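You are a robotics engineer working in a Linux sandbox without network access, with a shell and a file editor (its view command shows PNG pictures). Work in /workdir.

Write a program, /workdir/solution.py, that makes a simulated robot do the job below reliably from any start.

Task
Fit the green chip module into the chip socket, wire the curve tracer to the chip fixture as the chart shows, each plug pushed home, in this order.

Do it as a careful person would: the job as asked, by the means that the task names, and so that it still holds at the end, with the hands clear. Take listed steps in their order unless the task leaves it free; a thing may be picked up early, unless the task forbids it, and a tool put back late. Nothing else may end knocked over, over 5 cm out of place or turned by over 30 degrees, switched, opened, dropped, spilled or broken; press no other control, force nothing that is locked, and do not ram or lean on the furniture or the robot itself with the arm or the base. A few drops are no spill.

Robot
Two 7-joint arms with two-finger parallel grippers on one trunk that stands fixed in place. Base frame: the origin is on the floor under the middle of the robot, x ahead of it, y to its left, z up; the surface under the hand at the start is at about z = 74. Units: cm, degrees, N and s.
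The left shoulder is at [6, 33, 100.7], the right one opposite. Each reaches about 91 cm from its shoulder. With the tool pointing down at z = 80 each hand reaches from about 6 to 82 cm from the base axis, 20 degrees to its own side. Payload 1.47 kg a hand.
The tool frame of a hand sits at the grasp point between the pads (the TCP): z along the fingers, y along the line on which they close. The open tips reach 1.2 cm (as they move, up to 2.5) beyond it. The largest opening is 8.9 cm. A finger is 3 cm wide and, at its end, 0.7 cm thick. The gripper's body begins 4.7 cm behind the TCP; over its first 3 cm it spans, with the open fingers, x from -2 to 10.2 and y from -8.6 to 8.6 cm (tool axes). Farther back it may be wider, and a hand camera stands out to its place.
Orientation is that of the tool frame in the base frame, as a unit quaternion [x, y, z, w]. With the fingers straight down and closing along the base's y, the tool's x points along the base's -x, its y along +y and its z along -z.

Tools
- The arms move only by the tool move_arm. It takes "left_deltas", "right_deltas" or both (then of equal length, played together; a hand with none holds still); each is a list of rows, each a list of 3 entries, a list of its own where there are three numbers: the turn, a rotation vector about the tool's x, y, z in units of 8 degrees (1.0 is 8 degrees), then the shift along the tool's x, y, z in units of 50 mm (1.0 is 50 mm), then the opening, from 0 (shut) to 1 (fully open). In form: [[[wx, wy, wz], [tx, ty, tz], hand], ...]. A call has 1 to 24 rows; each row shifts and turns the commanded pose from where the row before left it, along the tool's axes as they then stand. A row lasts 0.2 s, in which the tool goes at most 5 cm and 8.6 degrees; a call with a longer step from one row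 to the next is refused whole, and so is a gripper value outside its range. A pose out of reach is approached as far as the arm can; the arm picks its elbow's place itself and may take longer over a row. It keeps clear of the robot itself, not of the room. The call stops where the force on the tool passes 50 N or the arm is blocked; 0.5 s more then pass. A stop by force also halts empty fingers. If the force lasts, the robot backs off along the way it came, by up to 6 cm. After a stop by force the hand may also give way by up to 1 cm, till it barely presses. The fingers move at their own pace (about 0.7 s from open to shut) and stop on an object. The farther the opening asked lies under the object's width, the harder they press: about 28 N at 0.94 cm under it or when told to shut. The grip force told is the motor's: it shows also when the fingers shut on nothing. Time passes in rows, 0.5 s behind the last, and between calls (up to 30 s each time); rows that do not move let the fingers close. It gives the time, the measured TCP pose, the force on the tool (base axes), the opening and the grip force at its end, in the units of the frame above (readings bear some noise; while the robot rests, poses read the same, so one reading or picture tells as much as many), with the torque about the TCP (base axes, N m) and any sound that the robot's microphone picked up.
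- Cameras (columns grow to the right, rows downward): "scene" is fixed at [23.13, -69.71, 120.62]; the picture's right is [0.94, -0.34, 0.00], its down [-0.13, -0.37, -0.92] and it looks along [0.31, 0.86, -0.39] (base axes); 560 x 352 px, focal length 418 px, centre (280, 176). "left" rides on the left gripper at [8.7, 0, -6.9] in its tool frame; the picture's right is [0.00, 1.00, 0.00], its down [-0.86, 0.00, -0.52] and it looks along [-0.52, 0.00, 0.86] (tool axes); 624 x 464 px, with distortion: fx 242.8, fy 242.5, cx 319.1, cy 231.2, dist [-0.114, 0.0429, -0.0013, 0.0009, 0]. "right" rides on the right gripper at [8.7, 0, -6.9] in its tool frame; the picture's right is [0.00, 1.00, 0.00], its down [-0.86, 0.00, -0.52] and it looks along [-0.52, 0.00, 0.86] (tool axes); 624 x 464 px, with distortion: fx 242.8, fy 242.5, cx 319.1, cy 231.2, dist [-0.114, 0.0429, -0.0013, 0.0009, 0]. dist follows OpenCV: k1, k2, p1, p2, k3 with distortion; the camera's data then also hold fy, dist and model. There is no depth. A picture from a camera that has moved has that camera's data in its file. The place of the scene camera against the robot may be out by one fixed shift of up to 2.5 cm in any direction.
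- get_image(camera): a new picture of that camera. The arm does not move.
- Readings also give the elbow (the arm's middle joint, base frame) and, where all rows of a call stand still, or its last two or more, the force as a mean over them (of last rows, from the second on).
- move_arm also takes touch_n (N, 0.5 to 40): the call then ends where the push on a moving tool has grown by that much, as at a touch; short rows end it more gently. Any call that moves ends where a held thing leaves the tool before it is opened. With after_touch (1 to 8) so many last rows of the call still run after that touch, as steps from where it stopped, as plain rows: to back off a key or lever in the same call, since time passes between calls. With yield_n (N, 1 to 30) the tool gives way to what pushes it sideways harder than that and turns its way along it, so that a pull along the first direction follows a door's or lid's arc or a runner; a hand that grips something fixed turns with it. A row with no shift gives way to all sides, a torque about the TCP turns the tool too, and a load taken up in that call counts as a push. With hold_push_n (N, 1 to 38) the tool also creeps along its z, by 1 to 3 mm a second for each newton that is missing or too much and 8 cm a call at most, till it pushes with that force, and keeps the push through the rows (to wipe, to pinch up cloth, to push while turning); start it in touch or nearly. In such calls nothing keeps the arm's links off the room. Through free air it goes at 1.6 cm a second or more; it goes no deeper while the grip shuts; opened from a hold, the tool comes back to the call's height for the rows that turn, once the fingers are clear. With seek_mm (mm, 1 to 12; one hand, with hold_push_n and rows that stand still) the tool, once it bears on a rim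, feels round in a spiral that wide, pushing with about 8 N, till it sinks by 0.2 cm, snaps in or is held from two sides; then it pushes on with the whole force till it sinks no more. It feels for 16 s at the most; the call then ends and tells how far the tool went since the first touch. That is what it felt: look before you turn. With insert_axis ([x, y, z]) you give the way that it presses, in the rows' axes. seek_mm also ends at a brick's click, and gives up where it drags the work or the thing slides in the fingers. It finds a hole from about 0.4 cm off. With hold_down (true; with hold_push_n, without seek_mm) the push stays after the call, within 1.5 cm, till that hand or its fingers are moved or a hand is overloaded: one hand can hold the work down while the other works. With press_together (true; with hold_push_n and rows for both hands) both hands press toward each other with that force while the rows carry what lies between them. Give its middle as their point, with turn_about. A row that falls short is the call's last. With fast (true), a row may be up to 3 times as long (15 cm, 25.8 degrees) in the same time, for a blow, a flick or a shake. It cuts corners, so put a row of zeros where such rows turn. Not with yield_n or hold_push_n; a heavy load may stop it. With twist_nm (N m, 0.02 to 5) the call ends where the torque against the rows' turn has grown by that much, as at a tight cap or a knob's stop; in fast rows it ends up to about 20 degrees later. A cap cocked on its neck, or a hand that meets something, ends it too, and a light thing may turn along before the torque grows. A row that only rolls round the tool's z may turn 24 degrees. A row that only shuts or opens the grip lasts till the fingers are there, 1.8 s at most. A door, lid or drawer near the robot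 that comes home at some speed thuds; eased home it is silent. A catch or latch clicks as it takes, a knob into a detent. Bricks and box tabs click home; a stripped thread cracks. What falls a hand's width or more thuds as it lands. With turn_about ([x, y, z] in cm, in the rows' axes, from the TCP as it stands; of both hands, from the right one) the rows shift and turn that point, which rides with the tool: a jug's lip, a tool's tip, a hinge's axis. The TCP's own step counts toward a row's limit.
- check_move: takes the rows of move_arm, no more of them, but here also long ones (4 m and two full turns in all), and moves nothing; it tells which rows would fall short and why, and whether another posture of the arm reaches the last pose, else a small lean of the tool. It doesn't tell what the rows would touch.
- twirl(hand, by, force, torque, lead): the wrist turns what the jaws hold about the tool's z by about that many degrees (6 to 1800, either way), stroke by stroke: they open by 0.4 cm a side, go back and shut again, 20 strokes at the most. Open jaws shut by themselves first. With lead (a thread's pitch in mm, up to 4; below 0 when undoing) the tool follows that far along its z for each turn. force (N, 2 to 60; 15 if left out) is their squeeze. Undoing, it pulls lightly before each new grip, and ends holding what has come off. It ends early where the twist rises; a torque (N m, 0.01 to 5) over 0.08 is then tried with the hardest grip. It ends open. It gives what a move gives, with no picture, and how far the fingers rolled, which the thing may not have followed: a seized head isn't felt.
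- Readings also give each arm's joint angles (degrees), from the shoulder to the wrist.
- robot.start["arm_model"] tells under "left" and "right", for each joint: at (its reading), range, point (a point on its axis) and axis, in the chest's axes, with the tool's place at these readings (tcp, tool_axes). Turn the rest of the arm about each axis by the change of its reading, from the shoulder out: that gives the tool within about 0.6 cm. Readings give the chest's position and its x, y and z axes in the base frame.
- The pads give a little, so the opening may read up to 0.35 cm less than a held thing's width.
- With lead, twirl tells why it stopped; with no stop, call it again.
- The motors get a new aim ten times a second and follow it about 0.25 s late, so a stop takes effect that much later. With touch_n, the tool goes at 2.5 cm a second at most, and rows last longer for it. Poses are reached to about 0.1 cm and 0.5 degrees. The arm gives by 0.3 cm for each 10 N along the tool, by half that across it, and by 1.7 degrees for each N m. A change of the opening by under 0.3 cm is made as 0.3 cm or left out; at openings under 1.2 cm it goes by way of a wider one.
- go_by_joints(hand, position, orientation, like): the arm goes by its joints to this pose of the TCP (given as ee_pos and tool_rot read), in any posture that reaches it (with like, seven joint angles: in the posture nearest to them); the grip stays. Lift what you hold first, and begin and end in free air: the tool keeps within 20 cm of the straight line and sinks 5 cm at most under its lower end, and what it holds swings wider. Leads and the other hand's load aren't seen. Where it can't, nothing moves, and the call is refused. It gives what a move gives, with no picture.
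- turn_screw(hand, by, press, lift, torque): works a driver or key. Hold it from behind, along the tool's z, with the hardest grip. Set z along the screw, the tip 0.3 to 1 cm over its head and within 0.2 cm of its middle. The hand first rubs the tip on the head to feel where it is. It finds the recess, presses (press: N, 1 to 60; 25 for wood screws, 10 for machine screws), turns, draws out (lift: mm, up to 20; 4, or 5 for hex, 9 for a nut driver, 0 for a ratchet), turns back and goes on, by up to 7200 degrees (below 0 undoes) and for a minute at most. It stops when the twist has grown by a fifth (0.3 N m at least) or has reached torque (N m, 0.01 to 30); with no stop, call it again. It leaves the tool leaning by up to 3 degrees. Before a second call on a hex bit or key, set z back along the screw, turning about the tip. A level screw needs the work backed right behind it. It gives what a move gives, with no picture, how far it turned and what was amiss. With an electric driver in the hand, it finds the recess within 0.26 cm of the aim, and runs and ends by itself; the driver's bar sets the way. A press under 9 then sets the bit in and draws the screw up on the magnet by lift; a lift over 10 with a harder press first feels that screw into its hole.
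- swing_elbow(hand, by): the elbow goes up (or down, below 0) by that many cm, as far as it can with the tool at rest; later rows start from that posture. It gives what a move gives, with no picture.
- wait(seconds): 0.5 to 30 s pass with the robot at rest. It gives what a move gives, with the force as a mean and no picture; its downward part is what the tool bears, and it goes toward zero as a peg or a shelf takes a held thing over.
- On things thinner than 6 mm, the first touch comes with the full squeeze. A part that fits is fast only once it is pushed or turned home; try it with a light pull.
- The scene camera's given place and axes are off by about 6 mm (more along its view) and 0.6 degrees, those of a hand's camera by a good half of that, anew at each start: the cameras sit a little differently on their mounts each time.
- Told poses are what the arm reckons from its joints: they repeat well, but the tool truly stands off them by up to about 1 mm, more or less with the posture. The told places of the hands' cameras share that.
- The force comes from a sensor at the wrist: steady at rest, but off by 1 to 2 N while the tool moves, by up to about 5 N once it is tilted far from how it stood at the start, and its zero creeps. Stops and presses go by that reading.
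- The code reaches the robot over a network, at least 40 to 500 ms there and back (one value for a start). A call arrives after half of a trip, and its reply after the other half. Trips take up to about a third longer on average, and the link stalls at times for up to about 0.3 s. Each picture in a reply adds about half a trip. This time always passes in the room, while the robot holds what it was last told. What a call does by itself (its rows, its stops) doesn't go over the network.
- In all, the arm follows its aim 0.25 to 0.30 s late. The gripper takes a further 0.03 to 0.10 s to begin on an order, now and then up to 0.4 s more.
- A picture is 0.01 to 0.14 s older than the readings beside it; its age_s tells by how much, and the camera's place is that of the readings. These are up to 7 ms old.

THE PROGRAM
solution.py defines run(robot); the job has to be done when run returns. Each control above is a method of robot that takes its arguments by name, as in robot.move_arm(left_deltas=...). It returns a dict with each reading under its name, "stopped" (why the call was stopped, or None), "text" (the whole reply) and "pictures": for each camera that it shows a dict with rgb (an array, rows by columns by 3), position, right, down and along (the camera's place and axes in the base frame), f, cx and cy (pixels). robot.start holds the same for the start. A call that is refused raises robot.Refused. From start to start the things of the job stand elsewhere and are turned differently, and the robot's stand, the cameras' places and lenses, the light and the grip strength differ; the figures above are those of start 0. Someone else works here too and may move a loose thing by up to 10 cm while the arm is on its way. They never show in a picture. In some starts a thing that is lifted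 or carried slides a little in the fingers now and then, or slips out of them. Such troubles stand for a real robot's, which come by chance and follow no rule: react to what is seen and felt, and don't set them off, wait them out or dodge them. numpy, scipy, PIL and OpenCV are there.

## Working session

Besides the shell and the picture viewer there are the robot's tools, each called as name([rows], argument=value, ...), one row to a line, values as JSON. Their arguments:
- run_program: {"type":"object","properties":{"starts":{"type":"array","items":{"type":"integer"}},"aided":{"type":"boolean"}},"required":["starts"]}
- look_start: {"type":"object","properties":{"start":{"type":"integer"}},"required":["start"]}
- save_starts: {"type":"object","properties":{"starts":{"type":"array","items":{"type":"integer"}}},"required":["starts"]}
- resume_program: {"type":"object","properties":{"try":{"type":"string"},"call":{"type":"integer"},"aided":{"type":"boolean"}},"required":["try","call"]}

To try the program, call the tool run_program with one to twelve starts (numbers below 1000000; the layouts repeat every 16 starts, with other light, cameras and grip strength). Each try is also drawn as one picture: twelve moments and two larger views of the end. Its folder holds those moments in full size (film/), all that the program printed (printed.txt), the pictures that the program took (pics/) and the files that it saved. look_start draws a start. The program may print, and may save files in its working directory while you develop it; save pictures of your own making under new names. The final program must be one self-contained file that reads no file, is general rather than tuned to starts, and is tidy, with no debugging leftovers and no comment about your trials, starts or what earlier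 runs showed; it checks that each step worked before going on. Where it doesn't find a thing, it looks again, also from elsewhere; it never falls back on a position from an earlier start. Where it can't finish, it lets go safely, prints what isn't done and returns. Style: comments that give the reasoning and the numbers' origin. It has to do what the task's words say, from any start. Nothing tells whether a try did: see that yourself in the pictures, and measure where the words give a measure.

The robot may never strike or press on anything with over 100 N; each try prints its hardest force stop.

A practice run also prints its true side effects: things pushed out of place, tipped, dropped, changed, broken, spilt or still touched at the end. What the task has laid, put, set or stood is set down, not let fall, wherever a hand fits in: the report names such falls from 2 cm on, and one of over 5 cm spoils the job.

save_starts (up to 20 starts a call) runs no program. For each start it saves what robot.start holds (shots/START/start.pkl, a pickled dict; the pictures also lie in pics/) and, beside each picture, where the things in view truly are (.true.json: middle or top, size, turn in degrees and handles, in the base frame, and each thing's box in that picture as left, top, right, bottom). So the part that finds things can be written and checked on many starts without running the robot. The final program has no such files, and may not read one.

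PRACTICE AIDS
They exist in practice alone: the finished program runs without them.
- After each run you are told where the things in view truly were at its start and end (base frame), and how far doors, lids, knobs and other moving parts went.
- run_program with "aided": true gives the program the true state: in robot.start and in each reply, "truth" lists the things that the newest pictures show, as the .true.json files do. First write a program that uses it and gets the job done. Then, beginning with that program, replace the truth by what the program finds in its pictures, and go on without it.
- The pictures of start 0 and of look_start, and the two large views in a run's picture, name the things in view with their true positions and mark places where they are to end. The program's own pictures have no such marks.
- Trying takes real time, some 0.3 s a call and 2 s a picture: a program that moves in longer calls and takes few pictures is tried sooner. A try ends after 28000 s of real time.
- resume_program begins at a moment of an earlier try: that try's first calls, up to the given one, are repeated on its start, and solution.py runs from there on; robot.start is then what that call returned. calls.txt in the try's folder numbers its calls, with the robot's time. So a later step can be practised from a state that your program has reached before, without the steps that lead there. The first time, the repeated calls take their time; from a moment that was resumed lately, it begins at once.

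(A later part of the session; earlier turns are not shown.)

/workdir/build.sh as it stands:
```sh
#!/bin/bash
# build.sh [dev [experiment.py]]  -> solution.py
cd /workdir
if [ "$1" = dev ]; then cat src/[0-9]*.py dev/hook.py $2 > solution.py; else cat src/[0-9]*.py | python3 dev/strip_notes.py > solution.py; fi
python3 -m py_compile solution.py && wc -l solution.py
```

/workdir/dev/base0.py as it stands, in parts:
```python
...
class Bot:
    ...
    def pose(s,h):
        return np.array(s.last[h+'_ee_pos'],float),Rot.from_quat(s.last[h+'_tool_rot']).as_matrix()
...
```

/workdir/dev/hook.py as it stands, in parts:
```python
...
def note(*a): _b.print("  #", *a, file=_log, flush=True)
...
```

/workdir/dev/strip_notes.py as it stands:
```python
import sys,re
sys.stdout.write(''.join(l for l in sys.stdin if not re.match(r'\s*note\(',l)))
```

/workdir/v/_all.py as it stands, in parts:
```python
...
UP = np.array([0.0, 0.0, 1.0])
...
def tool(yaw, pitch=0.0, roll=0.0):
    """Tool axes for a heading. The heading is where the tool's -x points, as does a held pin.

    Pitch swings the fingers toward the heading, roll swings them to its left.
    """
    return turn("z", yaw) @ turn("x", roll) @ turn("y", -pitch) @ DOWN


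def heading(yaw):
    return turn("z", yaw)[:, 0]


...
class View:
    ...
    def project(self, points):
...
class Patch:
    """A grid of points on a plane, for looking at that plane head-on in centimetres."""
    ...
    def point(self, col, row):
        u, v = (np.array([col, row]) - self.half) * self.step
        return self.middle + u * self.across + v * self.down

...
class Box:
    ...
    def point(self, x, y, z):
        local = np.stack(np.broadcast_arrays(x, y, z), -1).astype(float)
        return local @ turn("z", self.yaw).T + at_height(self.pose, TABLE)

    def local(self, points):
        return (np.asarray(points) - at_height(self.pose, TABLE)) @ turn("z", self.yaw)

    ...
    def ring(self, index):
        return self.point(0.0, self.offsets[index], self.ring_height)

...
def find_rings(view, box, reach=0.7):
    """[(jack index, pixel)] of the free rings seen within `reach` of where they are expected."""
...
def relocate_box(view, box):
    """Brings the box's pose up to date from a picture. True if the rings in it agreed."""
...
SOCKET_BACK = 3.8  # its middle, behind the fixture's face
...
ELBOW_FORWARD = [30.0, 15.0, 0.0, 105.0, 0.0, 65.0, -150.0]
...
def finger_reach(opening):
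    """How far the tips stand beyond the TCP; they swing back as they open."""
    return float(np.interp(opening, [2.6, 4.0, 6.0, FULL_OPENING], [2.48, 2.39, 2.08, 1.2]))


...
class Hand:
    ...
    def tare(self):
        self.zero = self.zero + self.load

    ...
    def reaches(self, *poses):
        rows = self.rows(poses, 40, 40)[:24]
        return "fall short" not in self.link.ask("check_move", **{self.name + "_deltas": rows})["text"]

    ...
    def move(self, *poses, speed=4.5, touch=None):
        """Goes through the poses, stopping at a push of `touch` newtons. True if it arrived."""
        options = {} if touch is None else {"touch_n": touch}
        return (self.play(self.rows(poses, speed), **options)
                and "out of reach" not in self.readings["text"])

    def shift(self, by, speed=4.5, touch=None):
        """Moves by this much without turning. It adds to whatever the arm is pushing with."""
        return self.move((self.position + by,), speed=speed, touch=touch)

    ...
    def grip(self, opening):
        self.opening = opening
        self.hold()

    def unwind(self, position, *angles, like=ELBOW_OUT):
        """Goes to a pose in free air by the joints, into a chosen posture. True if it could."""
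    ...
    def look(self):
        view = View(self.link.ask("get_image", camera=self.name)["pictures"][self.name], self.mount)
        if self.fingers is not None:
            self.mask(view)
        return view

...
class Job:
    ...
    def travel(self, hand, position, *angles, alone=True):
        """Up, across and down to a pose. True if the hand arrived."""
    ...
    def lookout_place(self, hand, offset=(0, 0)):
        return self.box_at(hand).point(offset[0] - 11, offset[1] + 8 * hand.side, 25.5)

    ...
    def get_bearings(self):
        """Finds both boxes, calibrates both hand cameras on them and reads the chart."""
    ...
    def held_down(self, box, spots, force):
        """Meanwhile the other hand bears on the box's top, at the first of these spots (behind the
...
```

```bash
cd /workdir; cat src/20_boxes.py
```

```text
# ---------------------------------------------------------------- colours
HUES = {"red": 1.0, "yellow": 48.0, "green": 135.0, "blue": 222.0}  # after white balance
COLOURS = ("red", "yellow", "green", "blue", "black")  # the tracer's jacks, left to right


def colour_maps(image, shade=1.0):
    """For each lead colour a map that runs from 0 (not it) to 1 (fully it).

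    The plastics are about 0.6 to 0.8 saturated and black reflects a quarter of what the table
    does, so 0.5 falls about where a blurred edge truly lies. `shade` is the local white level.
    """
    hue, saturation, value = cv2.split(cv2.cvtColor(np.ascontiguousarray(image, np.float32),
                                                    cv2.COLOR_RGB2HSV))
    level = value / shade
    strength = np.clip((saturation - 0.1) / 0.48, 0, 1) * np.clip((level - 0.12) / 0.14, 0, 1)
    maps = {name: strength * np.clip((30 - np.abs(wrap(hue - centre))) / 12, 0, 1)
            for name, centre in HUES.items()}
    maps["black"] = np.clip((0.78 - level) / 0.5, 0, 1) * np.clip((0.5 - saturation) / 0.2, 0, 1)
    return maps


# ---------------------------------------------------------------- the two boxes
RING = 0.88  # outer radius of the ring round a jack
JACK_HEIGHT = 4.2  # of the holes' axes, above the table


class Box:
    """An instrument with a row of jacks on its front. Its frame starts on the table under the
    middle of that face; x runs into the box, y to the left."""

    def __init__(self, name, jacks, pitch, ring_height, size, ring_colours=None):
        self.name, self.ring_colours = name, ring_colours
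        self.offsets = ((jacks - 1) / 2 - np.arange(jacks)) * pitch
        self.ring_height = ring_height
        self.depth, self.length, self.height = size
        self.pose = None  # x, y, yaw
        self.plugged = {}  # jack index -> colour of the plug in it

    @property
    def yaw(self):
        return self.pose[2]

    def point(self, x, y, z):
        local = np.stack(np.broadcast_arrays(x, y, z), -1).astype(float)
        return local @ turn("z", self.yaw).T + at_height(self.pose, TABLE)

    def local(self, points):
        return (np.asarray(points) - at_height(self.pose, TABLE)) @ turn("z", self.yaw)

    @property
    def free(self):
        return [index for index in range(len(self.offsets)) if index not in self.plugged]

    def ring(self, index):
        return self.point(0.0, self.offsets[index], self.ring_height)

    def jack(self, index):
        return self.point(0.0, self.offsets[index], JACK_HEIGHT)

    def distance(self, points):
        reach = np.array([self.depth, self.length, self.height]) / 2
        outside = np.abs(self.local(points) - reach * [1, 0, 1]) - reach
        return np.linalg.norm(np.maximum(outside, 0), axis=-1) + np.minimum(outside.max(-1), 0)

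    def ring_image(self, image):
        """A map in which the rings are bright and the panel round them dark."""
        if self.ring_colours is None:
            return image.min(-1)
        return -image.min(-1)


def search_box(view, box):
    """The pose of the box's row of free rings in a picture that faces it, or None."""
    grid = level_patch([62.0, 8.0, TABLE + box.ring_height], 60, 110, 0.2)
    circle = [np.array([0, np.cos(a), np.sin(a)]) for a in np.arange(6) * np.pi / 3]
    on = np.array([view.sample(grid.points + 0.6 * c) for c in circle])
    off = np.array([view.sample(grid.points + 1.2 * c) for c in circle])
    seen = view.sees(grid.points)
    if box.ring_colours is None:
        ring = np.sort(on.min(-1), 0)[1] - np.sort(off.min(-1), 0)[-2]
        scores = [np.clip(ring / 0.25, 0, 1) * seen] * len(box.offsets)
    else:
        ring = np.sort(off.min(-1), 0)[1] - np.sort(on.min(-1), 0)[-2]
        tint = colour_maps(on.mean(0), np.maximum(off.mean((0, -1)), 0.2))
        scores = [np.clip(ring / 0.12, 0, 1) * np.clip(2 * tint[c], 0, 1) * seen
                  for c in box.ring_colours]
    scores = [cv2.GaussianBlur(cv2.dilate(s.astype(np.float32), disc(3)), (0, 0), 0.8)
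              for s in scores]
    best = (0.0, None)
    for yaw in np.arange(-25, 25.1, 1.0):
        total = 0
        for index in box.free:
            shift = heading(yaw + 90)[:2] * box.offsets[index] / grid.step
            total = total + cv2.warpAffine(scores[index], np.c_[np.eye(2), -shift], seen.shape[::-1])
        col, row, value = peak(total / len(box.free))
        if value > best[0]:
            best = (value, np.array([*grid.point(col, row)[:2], yaw]))
    return best[1] if best[0] > 0.45 else None


def find_rings(view, box, reach=0.7):
    """[(jack index, pixel)] of the free rings seen within `reach` of where they are expected."""
    step = 0.04
    across = heading(box.yaw + 90)
    template = Patch([0, 0, 0], across, UP, 2.5, 2.5, step)
    radius = np.hypot(template.u, template.v)
    inner, outer = (radius > 0.42) & (radius < RING), (radius >= RING) & (radius < 1.25)
    kernel = (inner / inner.sum() - outer / outer.sum()).astype(np.float32)
    found = []
    for index in box.free:
        patch = Patch(box.ring(index), across, UP, 2.5 + 2 * reach, 2.5 + 2 * reach, step)
        image = box.ring_image(view.sample(patch.points))
        response = cv2.matchTemplate(image, kernel, cv2.TM_CCORR)
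        col, row, contrast = peak(response)
        if not (0.5 < col < response.shape[1] - 1.5 and 0.5 < row < response.shape[0] - 1.5):
            continue
        window = np.s_[round(row):round(row) + len(kernel), round(col):round(col) + len(kernel)]
        used = inner | outer
        likeness = np.corrcoef(image[window][used], inner[used])[0, 1] if contrast > 0.05 else 0
        if likeness > 0.7 and view.sees(patch.points)[window][radius < 1.1].all():
            centre = patch.point(col + template.half[0], row + template.half[1])
            found.append((index, view.project(centre)))
    return found


def ring_errors(view, box, rings):
    """How far the rings lie from where the box's pose puts them, in units of 0.3 pixels."""
    indices, pixels = zip(*rings)
    return (view.project(box.ring(list(indices))) - pixels).ravel() / 0.3


def relocate_box(view, box):
    """Brings the box's pose up to date from a picture. True if the rings in it agreed."""
    before = box.pose.copy()
    for reach in (0.6, 1.5):
        rings = find_rings(view, box, reach)
        if not rings:
            continue

        def errors(pose):
            box.pose = pose
            # The old pose only steadies what few rings leave open, the yaw above all.
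            return np.r_[ring_errors(view, box, rings), (pose - before) / [1.0, 1.0, 0.7]]

        fit = least_squares(errors, before, loss="soft_l1", f_scale=2.0)
        box.pose = fit.x
        if np.percentile(np.abs(fit.fun[:-3]), 75) < 6:
            return True
        box.pose = before
    return False


# ---------------------------------------------------------------- camera calibration
FINGERTIP = np.array([1.5, 0.0, 2.22])  # the shut fingers' edge nearest the camera, tool frame


def finger_outline(views):
    """Mask and tip pixel of the shut fingers: what stays black while the background changes."""
    light = np.max([v.image.mean(-1) for v in views], 0)
    _, labels = cv2.connectedComponents((light < 0.42).astype(np.uint8), connectivity=4)
    mask = labels == labels[330, round(views[0].centre[0])]
    mask = cv2.morphologyEx(mask.astype(np.uint8), cv2.MORPH_OPEN, np.ones((9, 15), np.uint8))
    top = np.flatnonzero(mask.any(1))[0]
    middle = round(np.flatnonzero(mask[top + 8]).mean())

    def edge(profile):
        """Where a profile that starts on the finger has risen half way to the background."""
        half = (profile[:3].mean() + np.median(profile[-5:])) / 2
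        i = np.argmax(profile > half)
        return i - (profile[i] - half) / (profile[i] - profile[i - 1])

    across = light[top + 4:top + 14].mean(0)
    beside = np.r_[middle - 9:middle - 4, middle + 5:middle + 10]  # the pads leave a notch between
    column = middle + (edge(across[middle:middle + 22]) - edge(across[middle:middle - 22:-1])) / 2
    row = top + 8 - edge(light[top + 8:top - 10:-1][:, beside].mean(1))
    return mask, np.array([column, row])


def calibrate(views, box, tip_point, tip_pixel):
    """Fits the camera's mount and the box's pose to the rings in several pictures.

    The rings from different places fix how the camera is turned; the fingertip (`tip_point`, as
    it stood in the first picture) and the rings' height fix where it sits. The priors are the
    stated spread of the mounts, 0.35 cm and 0.35 degrees. Returns the median miss in pixels.
    """
    mount = views[0].mount
    for reach in (1.0, 0.5):
        seen = [(v, find_rings(v, box, reach)) for v in views]
        seen = [(v, rings) for v, rings in seen if len(rings) >= 2]
        if len(seen) < 2:
            return np.inf

        def errors(x):
            mount[:], box.pose = x[:6], x[6:9]
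            parts = []
            for (view, rings), slack in zip(seen, x[9:].reshape(-1, 3)):
                # The arm truly stands up to 0.1 cm off its reading, differently in each pose.
                view.mount = mount + np.r_[slack, 0, 0, 0]
                parts.append(ring_errors(view, box, rings))
                view.mount = mount
            return np.concatenate(parts + [(views[0].project(tip_point) - tip_pixel) / 0.5,
                                           x[:3] / 0.35, x[3:6] / np.radians(0.35), x[9:] / 0.03])

        fit = least_squares(errors, np.r_[mount, box.pose, np.zeros(3 * len(seen))],
                            loss="soft_l1", f_scale=2.0, x_scale="jac")
        errors(fit.x)
    return 0.3 * np.median(np.abs(fit.fun[:2 * sum(len(rings) for _, rings in seen)]))


def make_boxes():
    """Measured on the equipment: jack count, pitch, rings' height; depth, length and height."""
    return (Box("curve tracer", 5, 4.2, 4.13, (10.3, 23.8, 7.8), COLOURS),
            Box("chip fixture", 8, 3.3, 4.29, (10.2, 27.5, 8.2)))
```

```bash
cd /workdir; cat src/30_things.py; cat sm lg pv; cat dev/hook.py
```

```text
# ---------------------------------------------------------------- things on the table
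BARREL = 1.2  # a plug: 1.5 pin, 3.0 barrel of this diameter, 1.0 strain relief
AXIS = TABLE + BARREL / 2
CHIP = np.array([3.4, 2.6, 1.6])  # the module's green body
SOCKET = np.array([4.25, 3.45, 0.6])  # the socket's rim, outside
SOCKET_BACK = 3.8  # its middle, behind the fixture's face


def local_white(image, step, size):
    """The white level round each cell, with everything narrower than `size` closed over."""
    level = cv2.GaussianBlur(image.max(-1), (0, 0), 0.1 / step)
    cells = round(size / step) | 1
    return np.maximum(cv2.morphologyEx(level, cv2.MORPH_CLOSE, np.ones((cells, cells))), 0.3)


def block(x0, x1, y0, y1, step=0.1):
    x, y = np.meshgrid(np.linspace(x0, x1, max(2, round((x1 - x0) / step) + 1)),
                       np.linspace(y0, y1, max(2, round((y1 - y0) / step) + 1)))
    return np.c_[x.ravel(), y.ravel()]


def both_sides(x0, x1, y0, y1):
    return np.r_[block(x0, x1, y0, y1), block(x0, x1, -y1, -y0)]


def border(half, near, far):
    """Points in a band from `near` to `far` outside a rectangle (negative: inside)."""
    (a, b), keep = half, 0.3
    return np.r_[both_sides(keep - a, a - keep, b + near, b + far),
                 both_sides(keep - b, b - keep, a + near, a + far)[:, ::-1]]


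def spread(pose, shifts, turns):
    """Poses (x, y, yaw) on a grid round one."""
    return np.stack(np.meshgrid(shifts, shifts, turns), -1).reshape(-1, 3) + pose


class TopView:
    """A picture laid flat on a level plane, sorted into colours, with hidden parts left out."""

    def __init__(self, view, boxes, middle, size, step=0.1):
        self.view, self.patch = view, level_patch(middle, *size, step)
        self.image = view.sample(self.patch.points)
        self.seen = view.sees(self.patch.points)
        for box in boxes:
            x, y, z = np.meshgrid([-0.2, box.depth + 30], np.array([-1, 1]) * (box.length / 2 + 0.2),
                                  [0, box.height + 0.1])
            self.hide(box.point(x, y, z).reshape(-1, 3))
            for index in box.plugged:
                x, y, z = np.meshgrid([0, -4.2], box.offsets[index] + np.array([-0.9, 0.9]),
                                      JACK_HEIGHT + np.array([-0.8, 0.8]))
                self.hide(box.point(x, y, z).reshape(-1, 3))
        shade = local_white(self.image, step, 2.6)
        self.maps = {name: m * self.seen for name, m in colour_maps(self.image, shade).items()}
        busy = np.max(list(self.maps.values()), 0)
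        self.bare = (self.seen & (busy < 0.45) & (self.image.min(-1) > 0.3)).astype(np.float32)

    def hide(self, corners):
        eye = self.view.origin
        scale = (eye[2] - self.patch.middle[2]) / np.maximum(eye[2] - corners[:, 2], 0.5)
        cells = self.patch.cell(eye + (corners - eye) * scale[:, None])
        covered = np.zeros(self.seen.shape, np.uint8)
        cv2.fillConvexPoly(covered, cv2.convexHull(np.round(cells).astype(np.int32)), 1)
        self.seen &= covered == 0

    def means(self, values, points, poses):
        """For each pose (x, y, yaw), the mean of a map over points given in that pose's frame."""
        poses = np.atleast_2d(poses)
        spin = np.exp(1j * np.radians(poses[:, 2:]))
        spots = (points @ [1, 1j]) * spin + (poses[:, :2] - self.patch.middle[:2]) @ [[1], [1j]]
        cells = np.stack([spots.real, spots.imag], -1) / self.patch.step + self.patch.half
        return cv2.remap(values, cells.astype(np.float32), None, cv2.INTER_LINEAR).mean(1)

    def fit(self, terms, poses):
        """The pose near the given ones where a shape, [(map, points, weight)], fits best."""
        for shift, angle in ((0.12, 4.0), (0.05, 1.5), (0.02, 0.5), (0, 0)):
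            scores = sum(w * self.means(values, points, poses) for values, points, w in terms)
            best = poses[np.argmax(scores)]
            poses = spread(best, np.arange(-2, 3) * shift, np.arange(-2, 3) * angle)
        return best, scores.max()

    def blobs(self, values, diameter, level):
        """Middles of the places where a disc of this diameter is filled to this level."""
        kernel = disc(diameter / self.patch.step).astype(np.float32)
        filled = cv2.filter2D(values, -1, kernel / kernel.sum())
        inside = (filled > level).astype(np.uint8)
        _, _, stats, middles = cv2.connectedComponentsWithStats(inside)
        return [self.patch.point(*middle) for stat, middle in zip(stats[1:], middles[1:])
                if stat[cv2.CC_STAT_AREA] * self.patch.step ** 2 < 14]

    def slant(self, pose):
        """How far an upright centimetre is spread along and across a thing at this pose."""
        sight = (at_height(pose, self.patch.middle[2]) - self.view.origin) @ turn("z", pose[2])
        return np.abs(sight[:2] / sight[2])


def find_plugs(top, colour):
    """Poses of the loose plugs of a colour, best first: the barrel's middle, the pin's heading."""
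    own, found = top.maps[colour], []
    for middle in top.blobs(own, 0.9, 0.72):
        poses = spread([*middle[:2], 0], [-0.8, -0.4, 0, 0.4, 0.8], np.arange(0, 360, 12))
        half = np.array([1.5, 0.6])
        for _ in range(2):
            a, b = half
            pose, score = top.fit([(own, block(0.1 - a, a - 0.1, 0.05 - b, b - 0.05, 0.15), 1.0),
                                   (own, both_sides(-1.3, 1.3, b + 0.05, b + 0.45), -0.7),
                                   (own, block(a + 0.1, a + 0.9, -0.5, 0.5), -0.5),  # the bare pin
                                   (own, both_sides(-a - 0.9, -a - 0.1, 0.45, 0.7), -0.3),
                                   (own, block(-a - 1.5, -a - 0.2, -0.1, 0.1), 0.4)], poses)
            along, across = top.slant(pose)
            half, poses = np.array([1.5 + 0.45 * along, 0.6 * np.hypot(1, across)]), pose[None]
        on_table = top.means(top.bare, border(half, 0.5, 2.0), pose)[0] > 0.3
        if score > 0.8 and on_table and all(np.hypot(*(pose - p)[:2]) > 1 for _, p in found):
            found.append((score, pose))
    return [pose for _, pose in sorted(found, key=lambda item: -item[0])]


def stand_out(view, box, index, colour):
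    """How far the barrel of the plug in a jack stands out from the panel; None without a plug."""
    patch = level_patch(box.jack(index) - 3 * heading(box.yaw), 7, 3, 0.05, box.yaw)
    own = colour_maps(view.sample(patch.points), 0.8)[colour]
    x, y = patch.u[0] - 3, np.abs(patch.v[:, 0])
    if own[y < 0.3][:, (x > -2.6) & (x < -1.4)].mean() < 0.6:
        return None
    # The barrel ends where the colour no longer reaches the sides of the strain relief.
    flanks = own[(y > 0.35) & (y < 0.6)].mean(0)
    step = np.convolve(flanks, np.repeat([1, -1], 14), "same")
    return -x[np.argmax(step * (x > -5.2) * (x < -2.2))]


def follow_cord(top, colour, plug):
    """Poses a centimetre apart along the cord behind a plug, each heading back toward it."""
    pose = np.r_[plug[:2] - 2.0 * heading(plug[2])[:2], plug[2]]
    line, path = block(-2.2, -0.3, -0.1, 0.1), []
    for _ in range(50):
        poses = spread(pose, [0], np.arange(-50, 51, 5))
        # Looking 2 cm ahead, and a liking for straight on, carry the search across other cords.
        cover = top.means(top.maps[colour], line, poses)
        best = np.argmax(cover - np.abs(poses[:, 2] - pose[2]) / 500)
        if cover[best] < 0.25:
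            break
        pose = poses[best] - np.r_[heading(poses[best, 2])[:2], 0]
        path.append(pose)
    return path


def find_chip(top):
    """The module's pose (yaw along its long side) in a top view at half its height, or None."""
    maps = colour_maps(top.image, local_white(top.image, top.patch.step, 6.0))
    green, black = np.clip(1.6 * maps["green"], 0, 1) * top.seen, maps["black"] * top.seen
    body = cv2.morphologyEx(np.clip(green + black, 0, 1), cv2.MORPH_CLOSE, disc(0.6 / top.patch.step))
    best = (1.1, None)
    for middle in top.blobs(body, 2.2, 0.8):
        # Its upper face appears displaced away from the camera: a black chip between green ends.
        sight = middle - top.view.origin
        lid = np.r_[sight[:2] * 0.6 * CHIP[2] / -sight[2], 0]
        for yaw in range(0, 180, 30):
            pose, shifts = np.array([*middle[:2], yaw]), np.arange(-2, 3) * 0.3
            for _ in range(2):
                half = (CHIP[:2] + CHIP[2] * top.slant(pose)) / 2
                inside, outside = border(half, -0.3, 0), border(half, 0, 0.3)
                pose, fit = top.fit([(body, inside, 0.6), (green, inside, 0.4), (green, outside, -0.7),
                                     (body, outside, -0.3)], spread(pose, shifts, [-10, 0, 10]))
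                shifts = [0]
            ends = min(top.means(green, block(1.2 * end, 1.5 * end, -0.9, 0.9), pose + lid)[0] for end in (-1, 1))
            chip = top.means(black, block(-0.8, 0.8, -0.6, 0.6), pose + lid)[0]
            score = fit + min(ends, 0.4) + min(chip, 0.4)
            if score > best[0]:
                best = (score, pose)
    return best[1]


def chip_in_socket(view, fixture):
    """Whether the module's green upper face lies squarely over the socket, at the seated height."""
    middle = fixture.point(SOCKET_BACK, 0, fixture.height + CHIP[2])
    top = TopView(view, [], middle, (12, 12), 0.05)
    green, start = top.maps["green"], [*middle[:2], fixture.yaw]
    pose, score = top.fit([(green, border(CHIP[:2] / 2, -0.3, 0), 1.0),
                           (green, border(CHIP[:2] / 2, 0.3, 0.6), -1.0)],
                          spread(start, np.arange(-3, 4) * 0.2, [0]))
    note("chip seated?", score, pose - start)
    return score > 0.5 and np.hypot(*(pose - start)[:2]) < 0.6


def chip_on_fixture(view, fixture):
    """A top view of the fixture and the pose of the module if it lies there, else None."""
    top = TopView(view, [], fixture.point(fixture.depth / 2, 0, fixture.height + CHIP[2] / 2), (16, 34), 0.08)
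    top.seen &= fixture.distance(top.patch.points) < 1.6
    return top, find_chip(top)


def find_socket(view, fixture):
    """The socket's pose from above: a rectangle in the navy top that has no blue in it."""
    middle = fixture.point(SOCKET_BACK, 0, fixture.height + SOCKET[2] / 2)
    top = TopView(view, [], middle, (12, 12), 0.04)
    tint = (top.image[..., 2] - top.image[..., 0]) / (top.image[..., 2] + 0.05)
    plain = np.clip((0.42 - tint) / 0.3, 0, 1) * np.clip((0.6 - top.image[..., 2]) / 0.2, 0, 1)
    start = np.array([*middle[:2], fixture.yaw])
    half = (SOCKET[:2] + SOCKET[2] * top.slant(start)) / 2
    pose, score = top.fit([(plain, border(half, -0.3, 0), 1.0), (plain, border(half, 0, 0.3), -1.0)],
                          spread(start, np.arange(-4, 5) * 0.2, [0]))
    return pose if score > 0.35 else None


# ---------------------------------------------------------------- the chart
def chart_row(values, patch):
    """The two dots (cells) of the chart's line in one colour, or None."""
    small, large = (np.hypot(*np.mgrid[-14:15, -14:15]) * patch.step < r for r in (0.7, 1.6))
    halo = large & (np.hypot(*np.mgrid[-14:15, -14:15]) * patch.step > 1.2)
    roundness = cv2.filter2D(values, -1, (small / small.sum() - halo / halo.sum()).astype(np.float32))
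    dots = np.argwhere((roundness > 0.45) & (roundness == cv2.dilate(roundness, disc(11))))[:, ::-1]
    thick, best = cv2.dilate(values, disc(5)), (0.75, None)
    for left in dots:
        for right in dots:
            run, rise = (right - left) * patch.step
            if 14 < run < 27 and abs(rise) < 0.25 * run:
                cols, rows = np.round(np.linspace(left, right, 40)).astype(int).T
                beside = values[np.clip(rows + [[-7], [7]], 0, len(values) - 1), cols]
                score = (np.percentile(thick[rows, cols], 15) - beside.mean(1).max()
                         + min(roundness[left[1], left[0]], roundness[right[1], right[0]]))
                if score > best[0]:
                    best = (score, np.array([left, right], float))
    return best[1]


def read_chart(view, face_view, fixture):
    """[(colour, fixture jack index)] in the chart's order from the top, or None.

    Each row is a line in the lead's colour, from the tracer's jack of that colour to a digit.
    The fixture's jacks are numbered in the same type, so its face supplies the samples.
    """
    # The chart leans back by some 35 degrees, about 23 cm behind the fixture's face.
    patch = Patch(fixture.point(23, -5, 12), heading(-90), turn("y", 35) @ -UP, 80, 44, 0.12)
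    image = view.sample(patch.points)
    shade = local_white(image, patch.step, 3.2)
    rows = {name: chart_row(values * view.sees(patch.points), patch)
            for name, values in colour_maps(image, shade).items()}
    if any(row is None for row in rows.values()):
        return None
    order = sorted(rows, key=lambda name: rows[name][1, 1])
    down = (rows[order[-1]][1] - rows[order[0]][1]) / (len(order) - 1)
    ink, likeness = 1 - image.mean(-1) / shade, []
    for name in order:
        left, right = rows[name]
        # On the sheet a digit is 0.245 of the line's length past its end and rows are 0.172 of
        # it apart. Cut out at this scale, it is as large as those on the fixture at 0.05 cm.
        axes = np.c_[(right - left) / 240, down / 0.172 / 240]
        corner = right + 0.245 * (right - left) - axes @ [28, 28]
        digit = cv2.warpAffine(ink, np.c_[axes, corner], (57, 57),
                               flags=cv2.INTER_CUBIC | cv2.WARP_INVERSE_MAP)
        likeness.append([])
        for offset in fixture.offsets:
            sample = Patch(fixture.point(0, offset, fixture.ring_height + 2.1),
                           heading(fixture.yaw - 90), -UP, 1.7, 2.0, 0.05)
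            sample = cv2.GaussianBlur(face_view.sample(sample.points).min(-1), (0, 0), 1.0)
            likeness[-1].append(cv2.matchTemplate(digit, sample, cv2.TM_CCOEFF_NORMED).max())
    likeness = np.array(likeness)
    _, jacks = linear_sum_assignment(-likeness)
    if (jacks != likeness.argmax(1)).any() or likeness.max(1).min() < 0.75:
        return None
    return list(zip(order, jacks.tolist()))


#!/bin/bash
# sm run start... : digest
r=$1; shift
for s in "$@"; do echo == $s; grep -h "# touch\|# home\|# seek\|sliding\|held down\|# next\|# carried\|# sighted\|# lay\|# rake\|# tipped\|# drawn\|push again\|find again\|PRINT\|chip pressed\|chip on\|$X_X" runs/${r}_start$s/log.txt >/dev/null
grep -h -E "# (touch|home|seek|sliding|held down|next|carried|sighted|lay|rake|tipped|drawn|push again|find again|chip pressed|chip on${X:+|$X})|PRINT" runs/${r}_start$s/log.txt | sed -E 's/np.float64//g; s/(# next [a-z]+).*/\1/; s/  +/ /g; s/\[ /[/g; s/ \]/]/g; s/([0-9]\.[0-9][0-9])[0-9]+/\1/g; s/ beyond.*//; s/(touch at [-0-9.]+).*/\1/; s/(home .*\]) \[.*/\1/' | tr '\n' ';' | sed 's/; # /;/g; s/;next/\nnext/g; s/;carried/\n   carried/g; s/;PRINT/\nPRINT/g' | cut -c1-${W:-330}; echo; done
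#!/bin/bash
# lg run start from to
sed -E "s/(left|right) joints allow a turn about the tool's z of: \[[^]]*\]( \| )?//; s/np.float64//g; s/\/connect\/wire//; s/array//g" runs/$1_start$2/log.txt | sed -n "${3:-1},${4:-9999}p" | cut -c1-${W:-230}
#!/usr/bin/env python3
# pv run start n n n ... -> v/p.png (raw pictures)
import sys,pickle,cv2,numpy as np,os
run,s=int(sys.argv[1]),int(sys.argv[2]); ims=[]
for n in sys.argv[3:]:
    d=pickle.load(open(f'/workdir/runs/{run:03d}_start{s}/p{int(n):03d}.pkl','rb')); im=cv2.imdecode(d['pic']['png'],1)[:400]
    cv2.putText(im,n,(5,20),0,0.7,(255,0,255),2); ims.append(im)
c=int(os.environ.get('C',2 if len(ims)<5 else 3))
while len(ims)%c: ims.append(ims[0]*0)
cv2.imwrite('/workdir/v/p.png',np.vstack([np.hstack(ims[i:i+c]) for i in range(0,len(ims),c)]))


# ======================================================================== DEV ONLY
import builtins as _b, pickle as _pk, time as _tm, traceback as _tb, inspect as _ins
_log = open("log.txt", "w")
np.set_printoptions(precision=2, suppress=True, linewidth=200)
def note(*a): _b.print("  #", *a, file=_log, flush=True)
def print(*a): _b.print("PRINT", *a, file=_log, flush=True); _b.print(*a)
class _Proxy:
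    def __init__(s, r): s._r = r; s.start = r.start; s.Refused = r.Refused; s.n = 0; s.k = 0; s.truth = r.start.get("truth"); s.t0 = _tm.time()
    def _who(s):
        return "/".join(f.function for f in _ins.stack(0)[2:9] if f.function not in ("play", "move", "call", "run", "_real_run", "<module>", "_run_code", "_run_module_as_main", "wire", "wire_box", "hold", "shift", "look", "ask", "do", "__enter__", "__exit__"))[:46]
    def __getattr__(s, name):
        def call(**kw):
            s.k += 1
            try: r = getattr(s._r, name)(**kw)
            except s.Refused as e:
                note("REFUSED", name, e); raise
            if name == "get_image":
                s.n += 1; s.truth = r.get("truth"); cam = kw["camera"]; p = dict(r["pictures"][cam])
                p["png"] = cv2.imencode(".png", p.pop("rgb")[..., ::-1])[1]
                job = globals().get("_job")
                st = None if job is None else dict(boxes=[(b.pose, dict(b.plugged)) for b in job.boxes], hands={h.name: (h.mount.copy(), h.width, h.position, h.axes, None if h.fingers is None else np.packbits(h.fingers)) for h in job.hands})
                _pk.dump(dict(pic=p, cam=cam, truth=s.truth, state=st), open(f"p{s.n:03d}.pkl", "wb"))
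                _b.print(f"{s.k} PIC {s.n} {cam} {s._who()}", file=_log, flush=True)
            elif name == "check_move":
                _b.print(s.k, "check", r["text"][:160].replace("\n", " "), file=_log, flush=True)
            else:
                h = kw.get("hand") or ("left" if "left_deltas" in kw else "right")
                o = {k: v for k, v in kw.items() if k not in ("left_deltas", "right_deltas", "hand", "like", "position", "orientation")}
                ex = [l for l in r["text"].split("\n") if l and not l.startswith(("left_", "right_", "chest", "time_s"))]
                ex = " | ".join(l[:150] for l in ex if "as much as was asked" not in l and "joints allow a turn" not in l)
                _b.print(s.k, f"[{r['time_s']:.0f}/{_tm.time()-s.t0:.0f}]", h[0].upper(), s._who(), len(kw.get(h + "_deltas", [])), o or "", r[h + "_ee_pos"], "F", r[h + "_contact_force"], "w", r[h + "_gripper_width"], "j", [round(r[h + "_joint angles"][i]) for i in (0, 1, 2, 6)], "STOP" if r["stopped"] else "", ex, file=_log, flush=True)
            return r
        return call
_init = Job.__init__
def _init2(self, robot):
    global _job
    _init(self, robot); _job = self
Job.__init__ = _init2
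_real_run = run
def run(robot):
    try: (globals().get("experiment") or _real_run)(_Proxy(robot))
    except Exception:
        _tb.print_exc(file=_log); _log.flush(); raise
```

```bash
cd /workdir; W=200 ./lg 014 67 61 130; ./pv 14 67 14 15 16 17 18 19
```

```text
52 PIC 14 right ask/lookout/free_leads
53 [80/106] R ask/do/travel/lookout/search 4  [47.18, -22.23, 99.51] F [-0.2, 0.1, 0.0] w 0.0 j [-73, 51, 112, -128]  
54 PIC 15 right ask/lookout/search/seek_plug/free_lead/free_le
55 check every row is in reach
56 [83/110] R ask/do/travel/hover/pick_plug 12  [63.35, -40.53, 87.0] F [0.1, 0.2, 0.3] w 2.2 j [-59, 51, 71, -77]  
57 PIC 16 right ask/hover/pick_plug/free_lead/free_leads
  # yellow wide [ 63.43 -40.5  279.5 ] near [([ 63.47, -40.69, 277.5 ])]
  # grasp {'cost': (0.0), 'position': ([ 63.39, -40.1 ,  76.65]), 'angles': ((277.5), 0, 0), 'opening': 2.2, 'widths': (1.0, 1.35), 'square': True, 'along': 0.6, 'twist': 0.0}
58 [85/112] R ask/do/travel/take/pick_plug 3  [63.39, -40.14, 79.16] F [0.0, 0.3, 0.1] w 2.2 j [-56, 56, 63, -72]  
59 [86/113] R ask/do/take/pick_plug 1  [63.37, -40.04, 78.13] F [0.0, 0.0, 0.2] w 2.2 j [-56, 58, 63, -71]  
60 [88/114] R ask/do/take/pick_plug 4 {'touch_n': 4} [63.34, -40.17, 76.71] F [-0.2, 0.5, -0.2] w 2.2 j [-55, 59, 62, -71]  
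  # take [ 63.39 -40.1   76.65] ((277.5), 0, 0) short 0.11
61 [89/115] R ask/do/grip/take/pick_plug 1  [63.34, -40.17, 76.71] F [-0.1, 0.1, 0.2] w 1.24 j [-55, 59, 62, -71]  
62 [90/119] R ask/do/free_lead/free_leads 1 {'touch_n': 6.0} [63.31, -39.99, 78.68] F [-0.3, 2.9, -1.2] w 1.24 j [-56, 57, 63, -72]  
63 [92/126] R ask/do/free_lead/free_leads 6 {'touch_n': 3} [60.18, -39.75, 78.92] F [0.7, 3.2, -0.7] w 1.24 j [-62, 54, 66, -70] STOP 
64 [93/128] L ask/do/travel/held_down/__enter__ 1  [49.26, 21.49, 99.51] F [0.2, -0.3, -0.1] w 0.0 j [70, -8, -52, -159]  
65 [95/130] L ask/do/unwind/held_down/__enter__/tipped/__ent 0  [49.28, 21.45, 99.5] F [-0.1, -0.4, 0.2] w 0.0 j [37, -5, -21, -163]  
66 check every row is in reach
67 [101/142] L ask/do/held_down/__enter__/tipped 24  [67.7, -2.85, 91.14] F [0.3, -0.3, 0.3] w 0.0 j [32, 40, -17, -105]  
68 [103/145] L ask/do/held_down/__enter__/tipped 2  [67.66, -2.87, 86.23] F [0.2, -0.2, 0.2] w 0.0 j [31, 44, -14, -110]  
69 [105/147] L ask/do/held_down/__enter__ 6 {'touch_n': 4} [67.79, -2.87, 84.72] F [-0.1, -0.2, 3.0] w 0.0 j [30, 45, -14, -112]  
70 [106/148] L ask/do/press/held_down 2  [67.81, -2.86, 84.71] F [-2.1, 1.6, 10.1] w 0.0 j [30, 46, -14, -112]  
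71 [107/150] L ask/do/press/held_down 2  [67.82, -2.86, 84.71] F [-5.7, 3.7, 16.6] w 0.0 j [30, 46, -13, -113]  
72 [108/152] L ask/do/press/held_down 2  [67.79, -2.84, 84.7] F [-2.5, 1.7, 17.7] w 0.0 j [30, 45, -13, -113]  
73 [108/153] L ask/do/press/held_down 1  [67.77, -2.84, 84.7] F [-1.8, 1.0, 19.3] w 0.0 j [30, 45, -13, -114]  
74 [109/154] L ask/do/press/held_down 1  [67.76, -2.83, 84.7] F [-0.9, 0.5, 21.1] w 0.0 j [30, 45, -13, -114]  
75 [110/154] L ask/do/press/held_down 1  [67.76, -2.83, 84.7] F [-1.3, 0.6, 22.3] w 0.0 j [30, 45, -13, -114]  
  # held down [ 9.28 10.96  7.98] [ 97.86 -51.43  -1.17] [-1.5  0.8 22.1]
76 [112/159] L ask/do/tipped/__enter__ 8  [69.03, -2.77, 84.69] F [-12.6, 5.4, 24.8] w 0.0 j [30, 48, -15, -112]  
  # tipped [10.51 11.07  7.96] [-12.8   5.6  24.6]
77 [118/175] R ask/do/free_lead/free_leads 6 {'touch_n': 6.0} [50.03, -39.75, 79.67] F [0.7, 0.8, -0.2] w 1.24 j [-82, 44, 76, -67] STOP 
  # drawn [0.8 0.8 0. ] [ -7.49 -25.52   5.67]
78 [120/179] L ask/do/tipped/__exit__ 9  [67.3, -2.75, 84.69] F [0.3, -0.2, 0.2] w 0.0 j [30, 45, -14, -114]  
79 [125/191] L ask/do/held_down/__exit__/tipped 24  [49.26, 21.49, 99.45] F [-0.1, -0.2, -0.1] w 0.0 j [29, -3, -14, -159]  
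80 [126/192] L ask/do/held_down/__exit__/tipped 1  [49.15, 21.47, 99.39] F [-0.2, -0.1, 0.1] w 0.0 j [29, -5, -14, -164]  
81 [128/195] L ask/do/unwind/held_down/__exit__/tipped/__exit 0  [49.24, 21.46, 99.43] F [0.0, -0.3, 0.3] w 0.0 j [106, -36, -75, -137]  
82 [130/198] R ask/do/free_lead/free_leads 3 {'touch_n': 3} [49.87, -39.79, 79.69] F [1.2, 1.4, -0.6] w 1.24 j [-82, 44, 76, -67] STOP 
83 [130/200] L ask/do/travel/held_down/__enter__ 1  [49.22, 21.47, 99.47] F [0.0, 0.0, 0.2] w 0.0 j [106, -36, -74, -137]  
84 [133/204] L ask/do/unwind/held_down/__enter__/tipped/__ent 0  [49.2, 21.46, 99.45] F [0.1, -0.1, 0.1] w 0.0 j [37, -6, -21, -164]  
85 check every row is in reach
86 [138/213] L ask/do/held_down/__enter__/tipped 24  [67.72, -2.77, 90.73] F [0.1, -0.5, 0.2] w 0.0 j [32, 40, -17, -104]  
87 [139/216] L ask/do/held_down/__enter__/tipped 2  [67.79, -2.74, 86.13] F [0.2, -0.3, 0.8] w 0.0 j [30, 44, -14, -109]  
88 [141/219] L ask/do/held_down/__enter__ 6 {'touch_n': 4} [67.81, -2.76, 84.72] F [0.4, 0.0, 1.0] w 0.0 j [30, 45, -14, -110] STOP 
89 [142/221] L ask/do/press/held_down 2  [67.79, -2.8, 84.72] F [-3.4, 2.1, 8.3] w 0.0 j [30, 45, -13, -111]  
90 [143/223] L ask/do/press/held_down 2  [67.76, -2.79, 84.72] F [-3.8, 2.9, 13.9] w 0.0 j [30, 45, -13, -112]  
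91 [144/224] L ask/do/press/held_down 2  [67.71, -2.78, 84.71] F [-3.7, 3.0, 17.0] w 0.0 j [30, 45, -13, -112]  
92 [145/225] L ask/do/press/held_down 1  [67.68, -2.77, 84.71] F [-1.4, 1.1, 19.1] w 0.0 j [30, 45, -13, -113]  
93 [146/226] L ask/do/press/held_down 1  [67.69, -2.76, 84.71] F [-2.4, 1.8, 21.6] w 0.0 j [30, 45, -13, -113]  
94 [147/227] L ask/do/press/held_down 1  [67.67, -2.76, 84.71] F [-1.0, 0.9, 22.0] w 0.0 j [30, 45, -13, -113]  
95 [148/228] L ask/do/press/held_down 1  [67.66, -2.75, 84.7] F [0.3, -0.2, 22.4] w 0.0 j [29, 45, -13, -114]  
  # held down [ 9.17 11.06  7.97] [ 98.14 -51.01  -0.88] [ 0.1  0.1 21.6]
96 [150/232] L ask/do/tipped/__enter__ 8  [68.94, -2.64, 84.69] F [-13.9, 6.6, 26.5] w 0.0 j [28, 48, -13, -110]  
  # tipped [10.39 11.22  7.96] [-14.1   6.9  25.7]
97 [155/251] R ask/do/free_lead/free_leads 3 {'touch_n': 6.0} [40.55, -42.81, 81.45] F [0.5, 0.4, 0.4] w 1.24 j [-114, 41, 95, -73] STOP 
  # drawn [0.6 0.4 0.6] [-16.87 -28.88   7.45]
98 [157/256] L ask/do/tipped/__exit__ 9  [67.18, -2.57, 84.71] F [0.1, -0.3, 0.3] w 0.0 j [29, 44, -12, -113]  
99 [163/272] L ask/do/held_down/__exit__/tipped 24  [49.24, 21.42, 99.5] F [0.0, -0.2, 0.1] w 0.0 j [27, -3, -12, -159]  
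100 [164/274] L ask/do/held_down/__exit__/tipped 1  [49.24, 21.47, 99.45] F [-0.1, 0.3, 0.2] w 0.0 j [27, -5, -12, -164]  
101 [166/279] L ask/do/unwind/held_down/__exit__/tipped/__exit 0  [49.27, 21.46, 99.49] F [0.0, 0.0, 0.2] w 0.0 j [106, -36, -75, -137]  
102 [167/282] R ask/do/free_lead/free_leads 2 {'touch_n': 3} [40.39, -42.96, 81.45] F [1.6, 1.1, -0.4] w 1.24 j [-114, 41, 95, -73] STOP 
103 [172/302] R ask/do/set_down/free_lead/free_leads 3 {'touch_n': 6.0} [45.49, -36.11, 80.2] F [-0.2, 0.0, 0.1] w 1.24 j [-89, 38, 84, -63]  
104 [173/305] R ask/do/set_down/free_lead 1  [45.51, -36.11, 77.85] F [0.0, 0.0, 0.2] w 1.24 j [-85, 39, 78, -61]  
105 [174/310] R ask/do/set_down/free_lead 4 {'touch_n': 3} [45.53, -36.19, 76.71] F [-0.4, -0.2, 1.8] w 1.24 j [-82, 39, 74, -60]  
106 [175/313] R ask/do/grip/set_down/free_lead 1  [45.53, -36.19, 76.7] F [-0.2, 0.1, 0.3] w 2.2 j [-82, 39, 74, -60]  
107 [179/319] R ask/do/travel/lookout/free_lead 15  [47.09, -22.08, 99.49] F [-0.1, -0.1, 0.3] w 2.2 j [-74, 48, 111, -129]  
108 PIC 17 right ask/lookout/free_lead/free_leads
109 PIC 18 left ask/lookout/survey
  # next green {'black': ['yellow', 'green'], 'blue': ['yellow', 'green', 'black'], 'green': ['yellow'], 'yellow': ['green'], 'red': ['yellow', 'green', 'black']}
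110 check every row is in reach
111 [181/323] R ask/do/make_way/travel/hover 4  [47.01, -31.47, 99.4] F [-0.5, 0.1, 0.1] w 2.2 j [-87, 54, 114, -138]  
```

View /workdir/v/p.png

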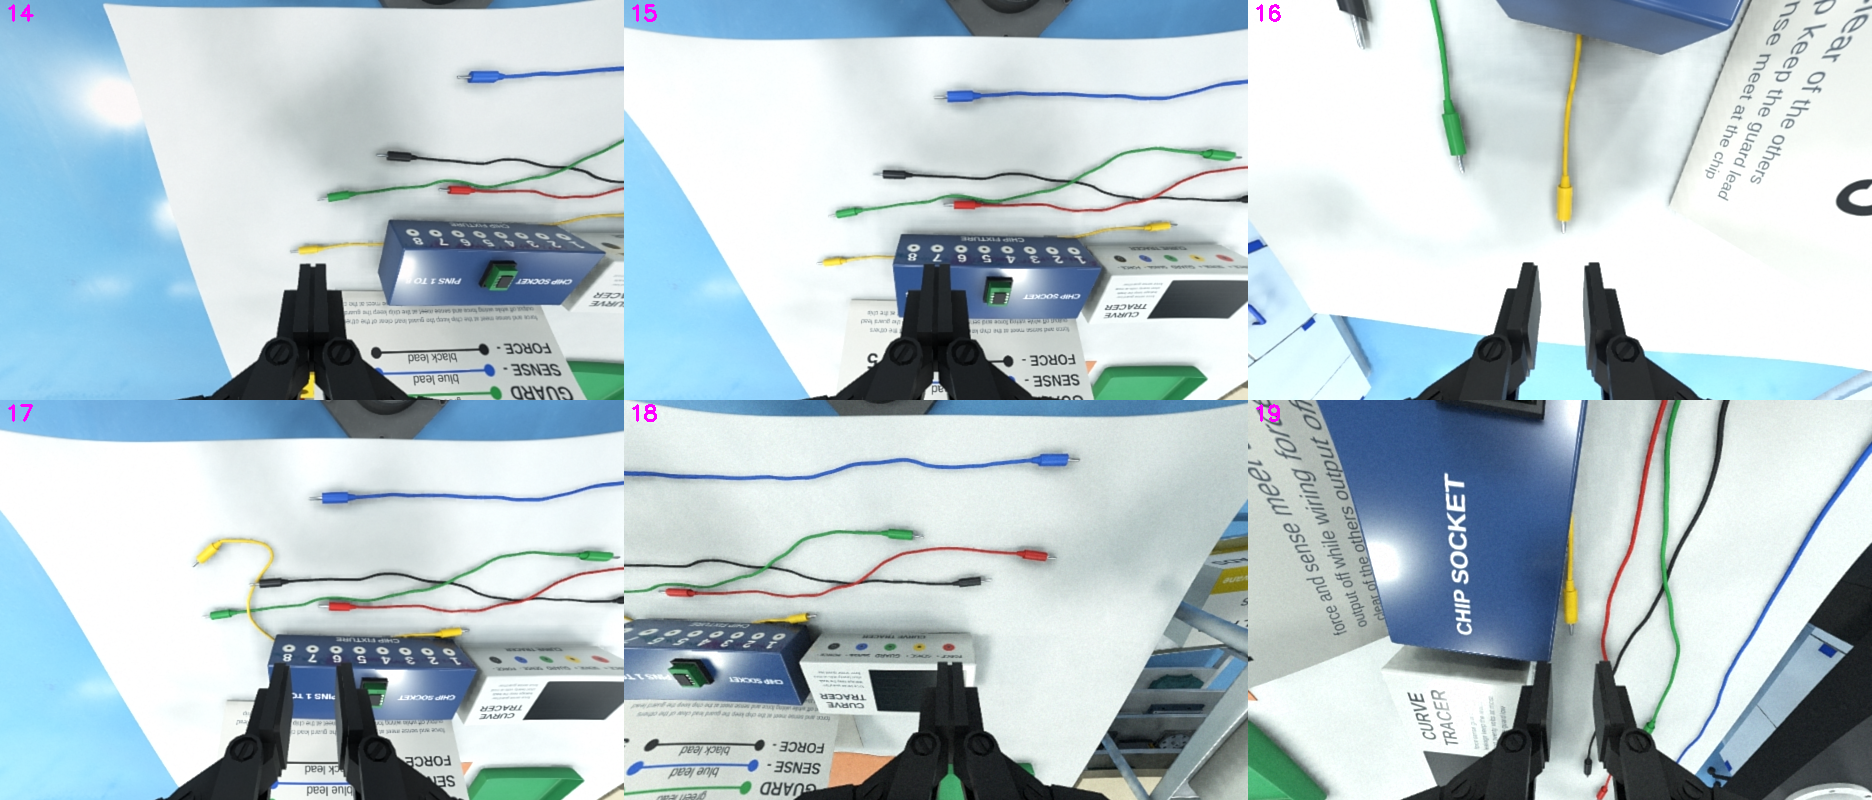

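```bash
cd /workdir; cat > dev/x_tip.py <<'EOF'

def experiment(robot):
    job = Job(robot); job.get_bearings()
    box, R, L = job.fixture, job.right, job.left
    def watch(tag):
        v = R.look()
        rings = find_rings(v, box, 1.5)
        out = []
        for i, px in rings:
            patch = Patch(box.ring(i), heading(box.yaw + 90), UP, 5, 5, 0.02)
            d = np.linalg.norm(v.project(patch.points) - px, axis=-1); r, c = np.unravel_index(d.argmin(), d.shape)
            out.append((i, round(patch.u[r, c], 2), round(patch.v[r, c], 2)))
        note("WATCH", tag, out, L.load)
    job.travel(R, box.point(-9, -21, 11), 35, 45)
    watch("before")
    box_pose = box.pose.copy()
    with job.held_down(box, [(box.depth - 1, 11)], 25) as h:
        for k in range(4):
            h.shift(0.6 * heading(box.yaw), speed=0.25)
            note("drag", box.local(h.position + h.axes @ [-1.5, 0, 2.48]), h.load)
            watch("drag %d" % k)
        h.shift(-2.4 * heading(box.yaw), speed=0.2)
    watch("after")
    relocate_box(R.look(), box); note("moved", box.pose - box_pose)
    # lift by the socket
    socket = box.point(SOCKET_BACK, 0, box.height)
    lookout = job.lookout_place(L)
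    L.unwind(lookout, 0, like=ELBOW_FORWARD)
    L.opening = 5.0
    for lean in (0, 5, 10, 15, 20, 25):
        angles = (box.yaw, lean, 0)
        place = socket + (0.1 + 1.5 * np.sin(np.radians(lean))) * UP - tool(*angles) @ [0, 0, finger_reach(3.45)]
        if L.reaches((lookout, *angles), (place + 6 * UP,), (place,)):
            break
    note("lean", lean)
    L.move((lookout, *angles), (place + 6 * UP,), (place + 1.5 * UP,))
    L.tare()
    L.shift(place - L.position, speed=0.3, touch=4)
    L.grip(0)
    note("gripped", L.width, L.load)
    for k in range(5):
        L.shift(0.3 * UP + 0.35 * heading(box.yaw), speed=0.2)
        note("lift", L.position - place, L.load, L.width)
        watch("lift %d" % k)
    L.shift(-1.5 * UP - 1.75 * heading(box.yaw), speed=0.2)
    note("down", L.position - place, L.load)
    L.grip(5.0); L.shift(5 * UP)
    watch("end")
EOF
./build.sh dev dev/x_tip.py
```

```text
1708 solution.py
```

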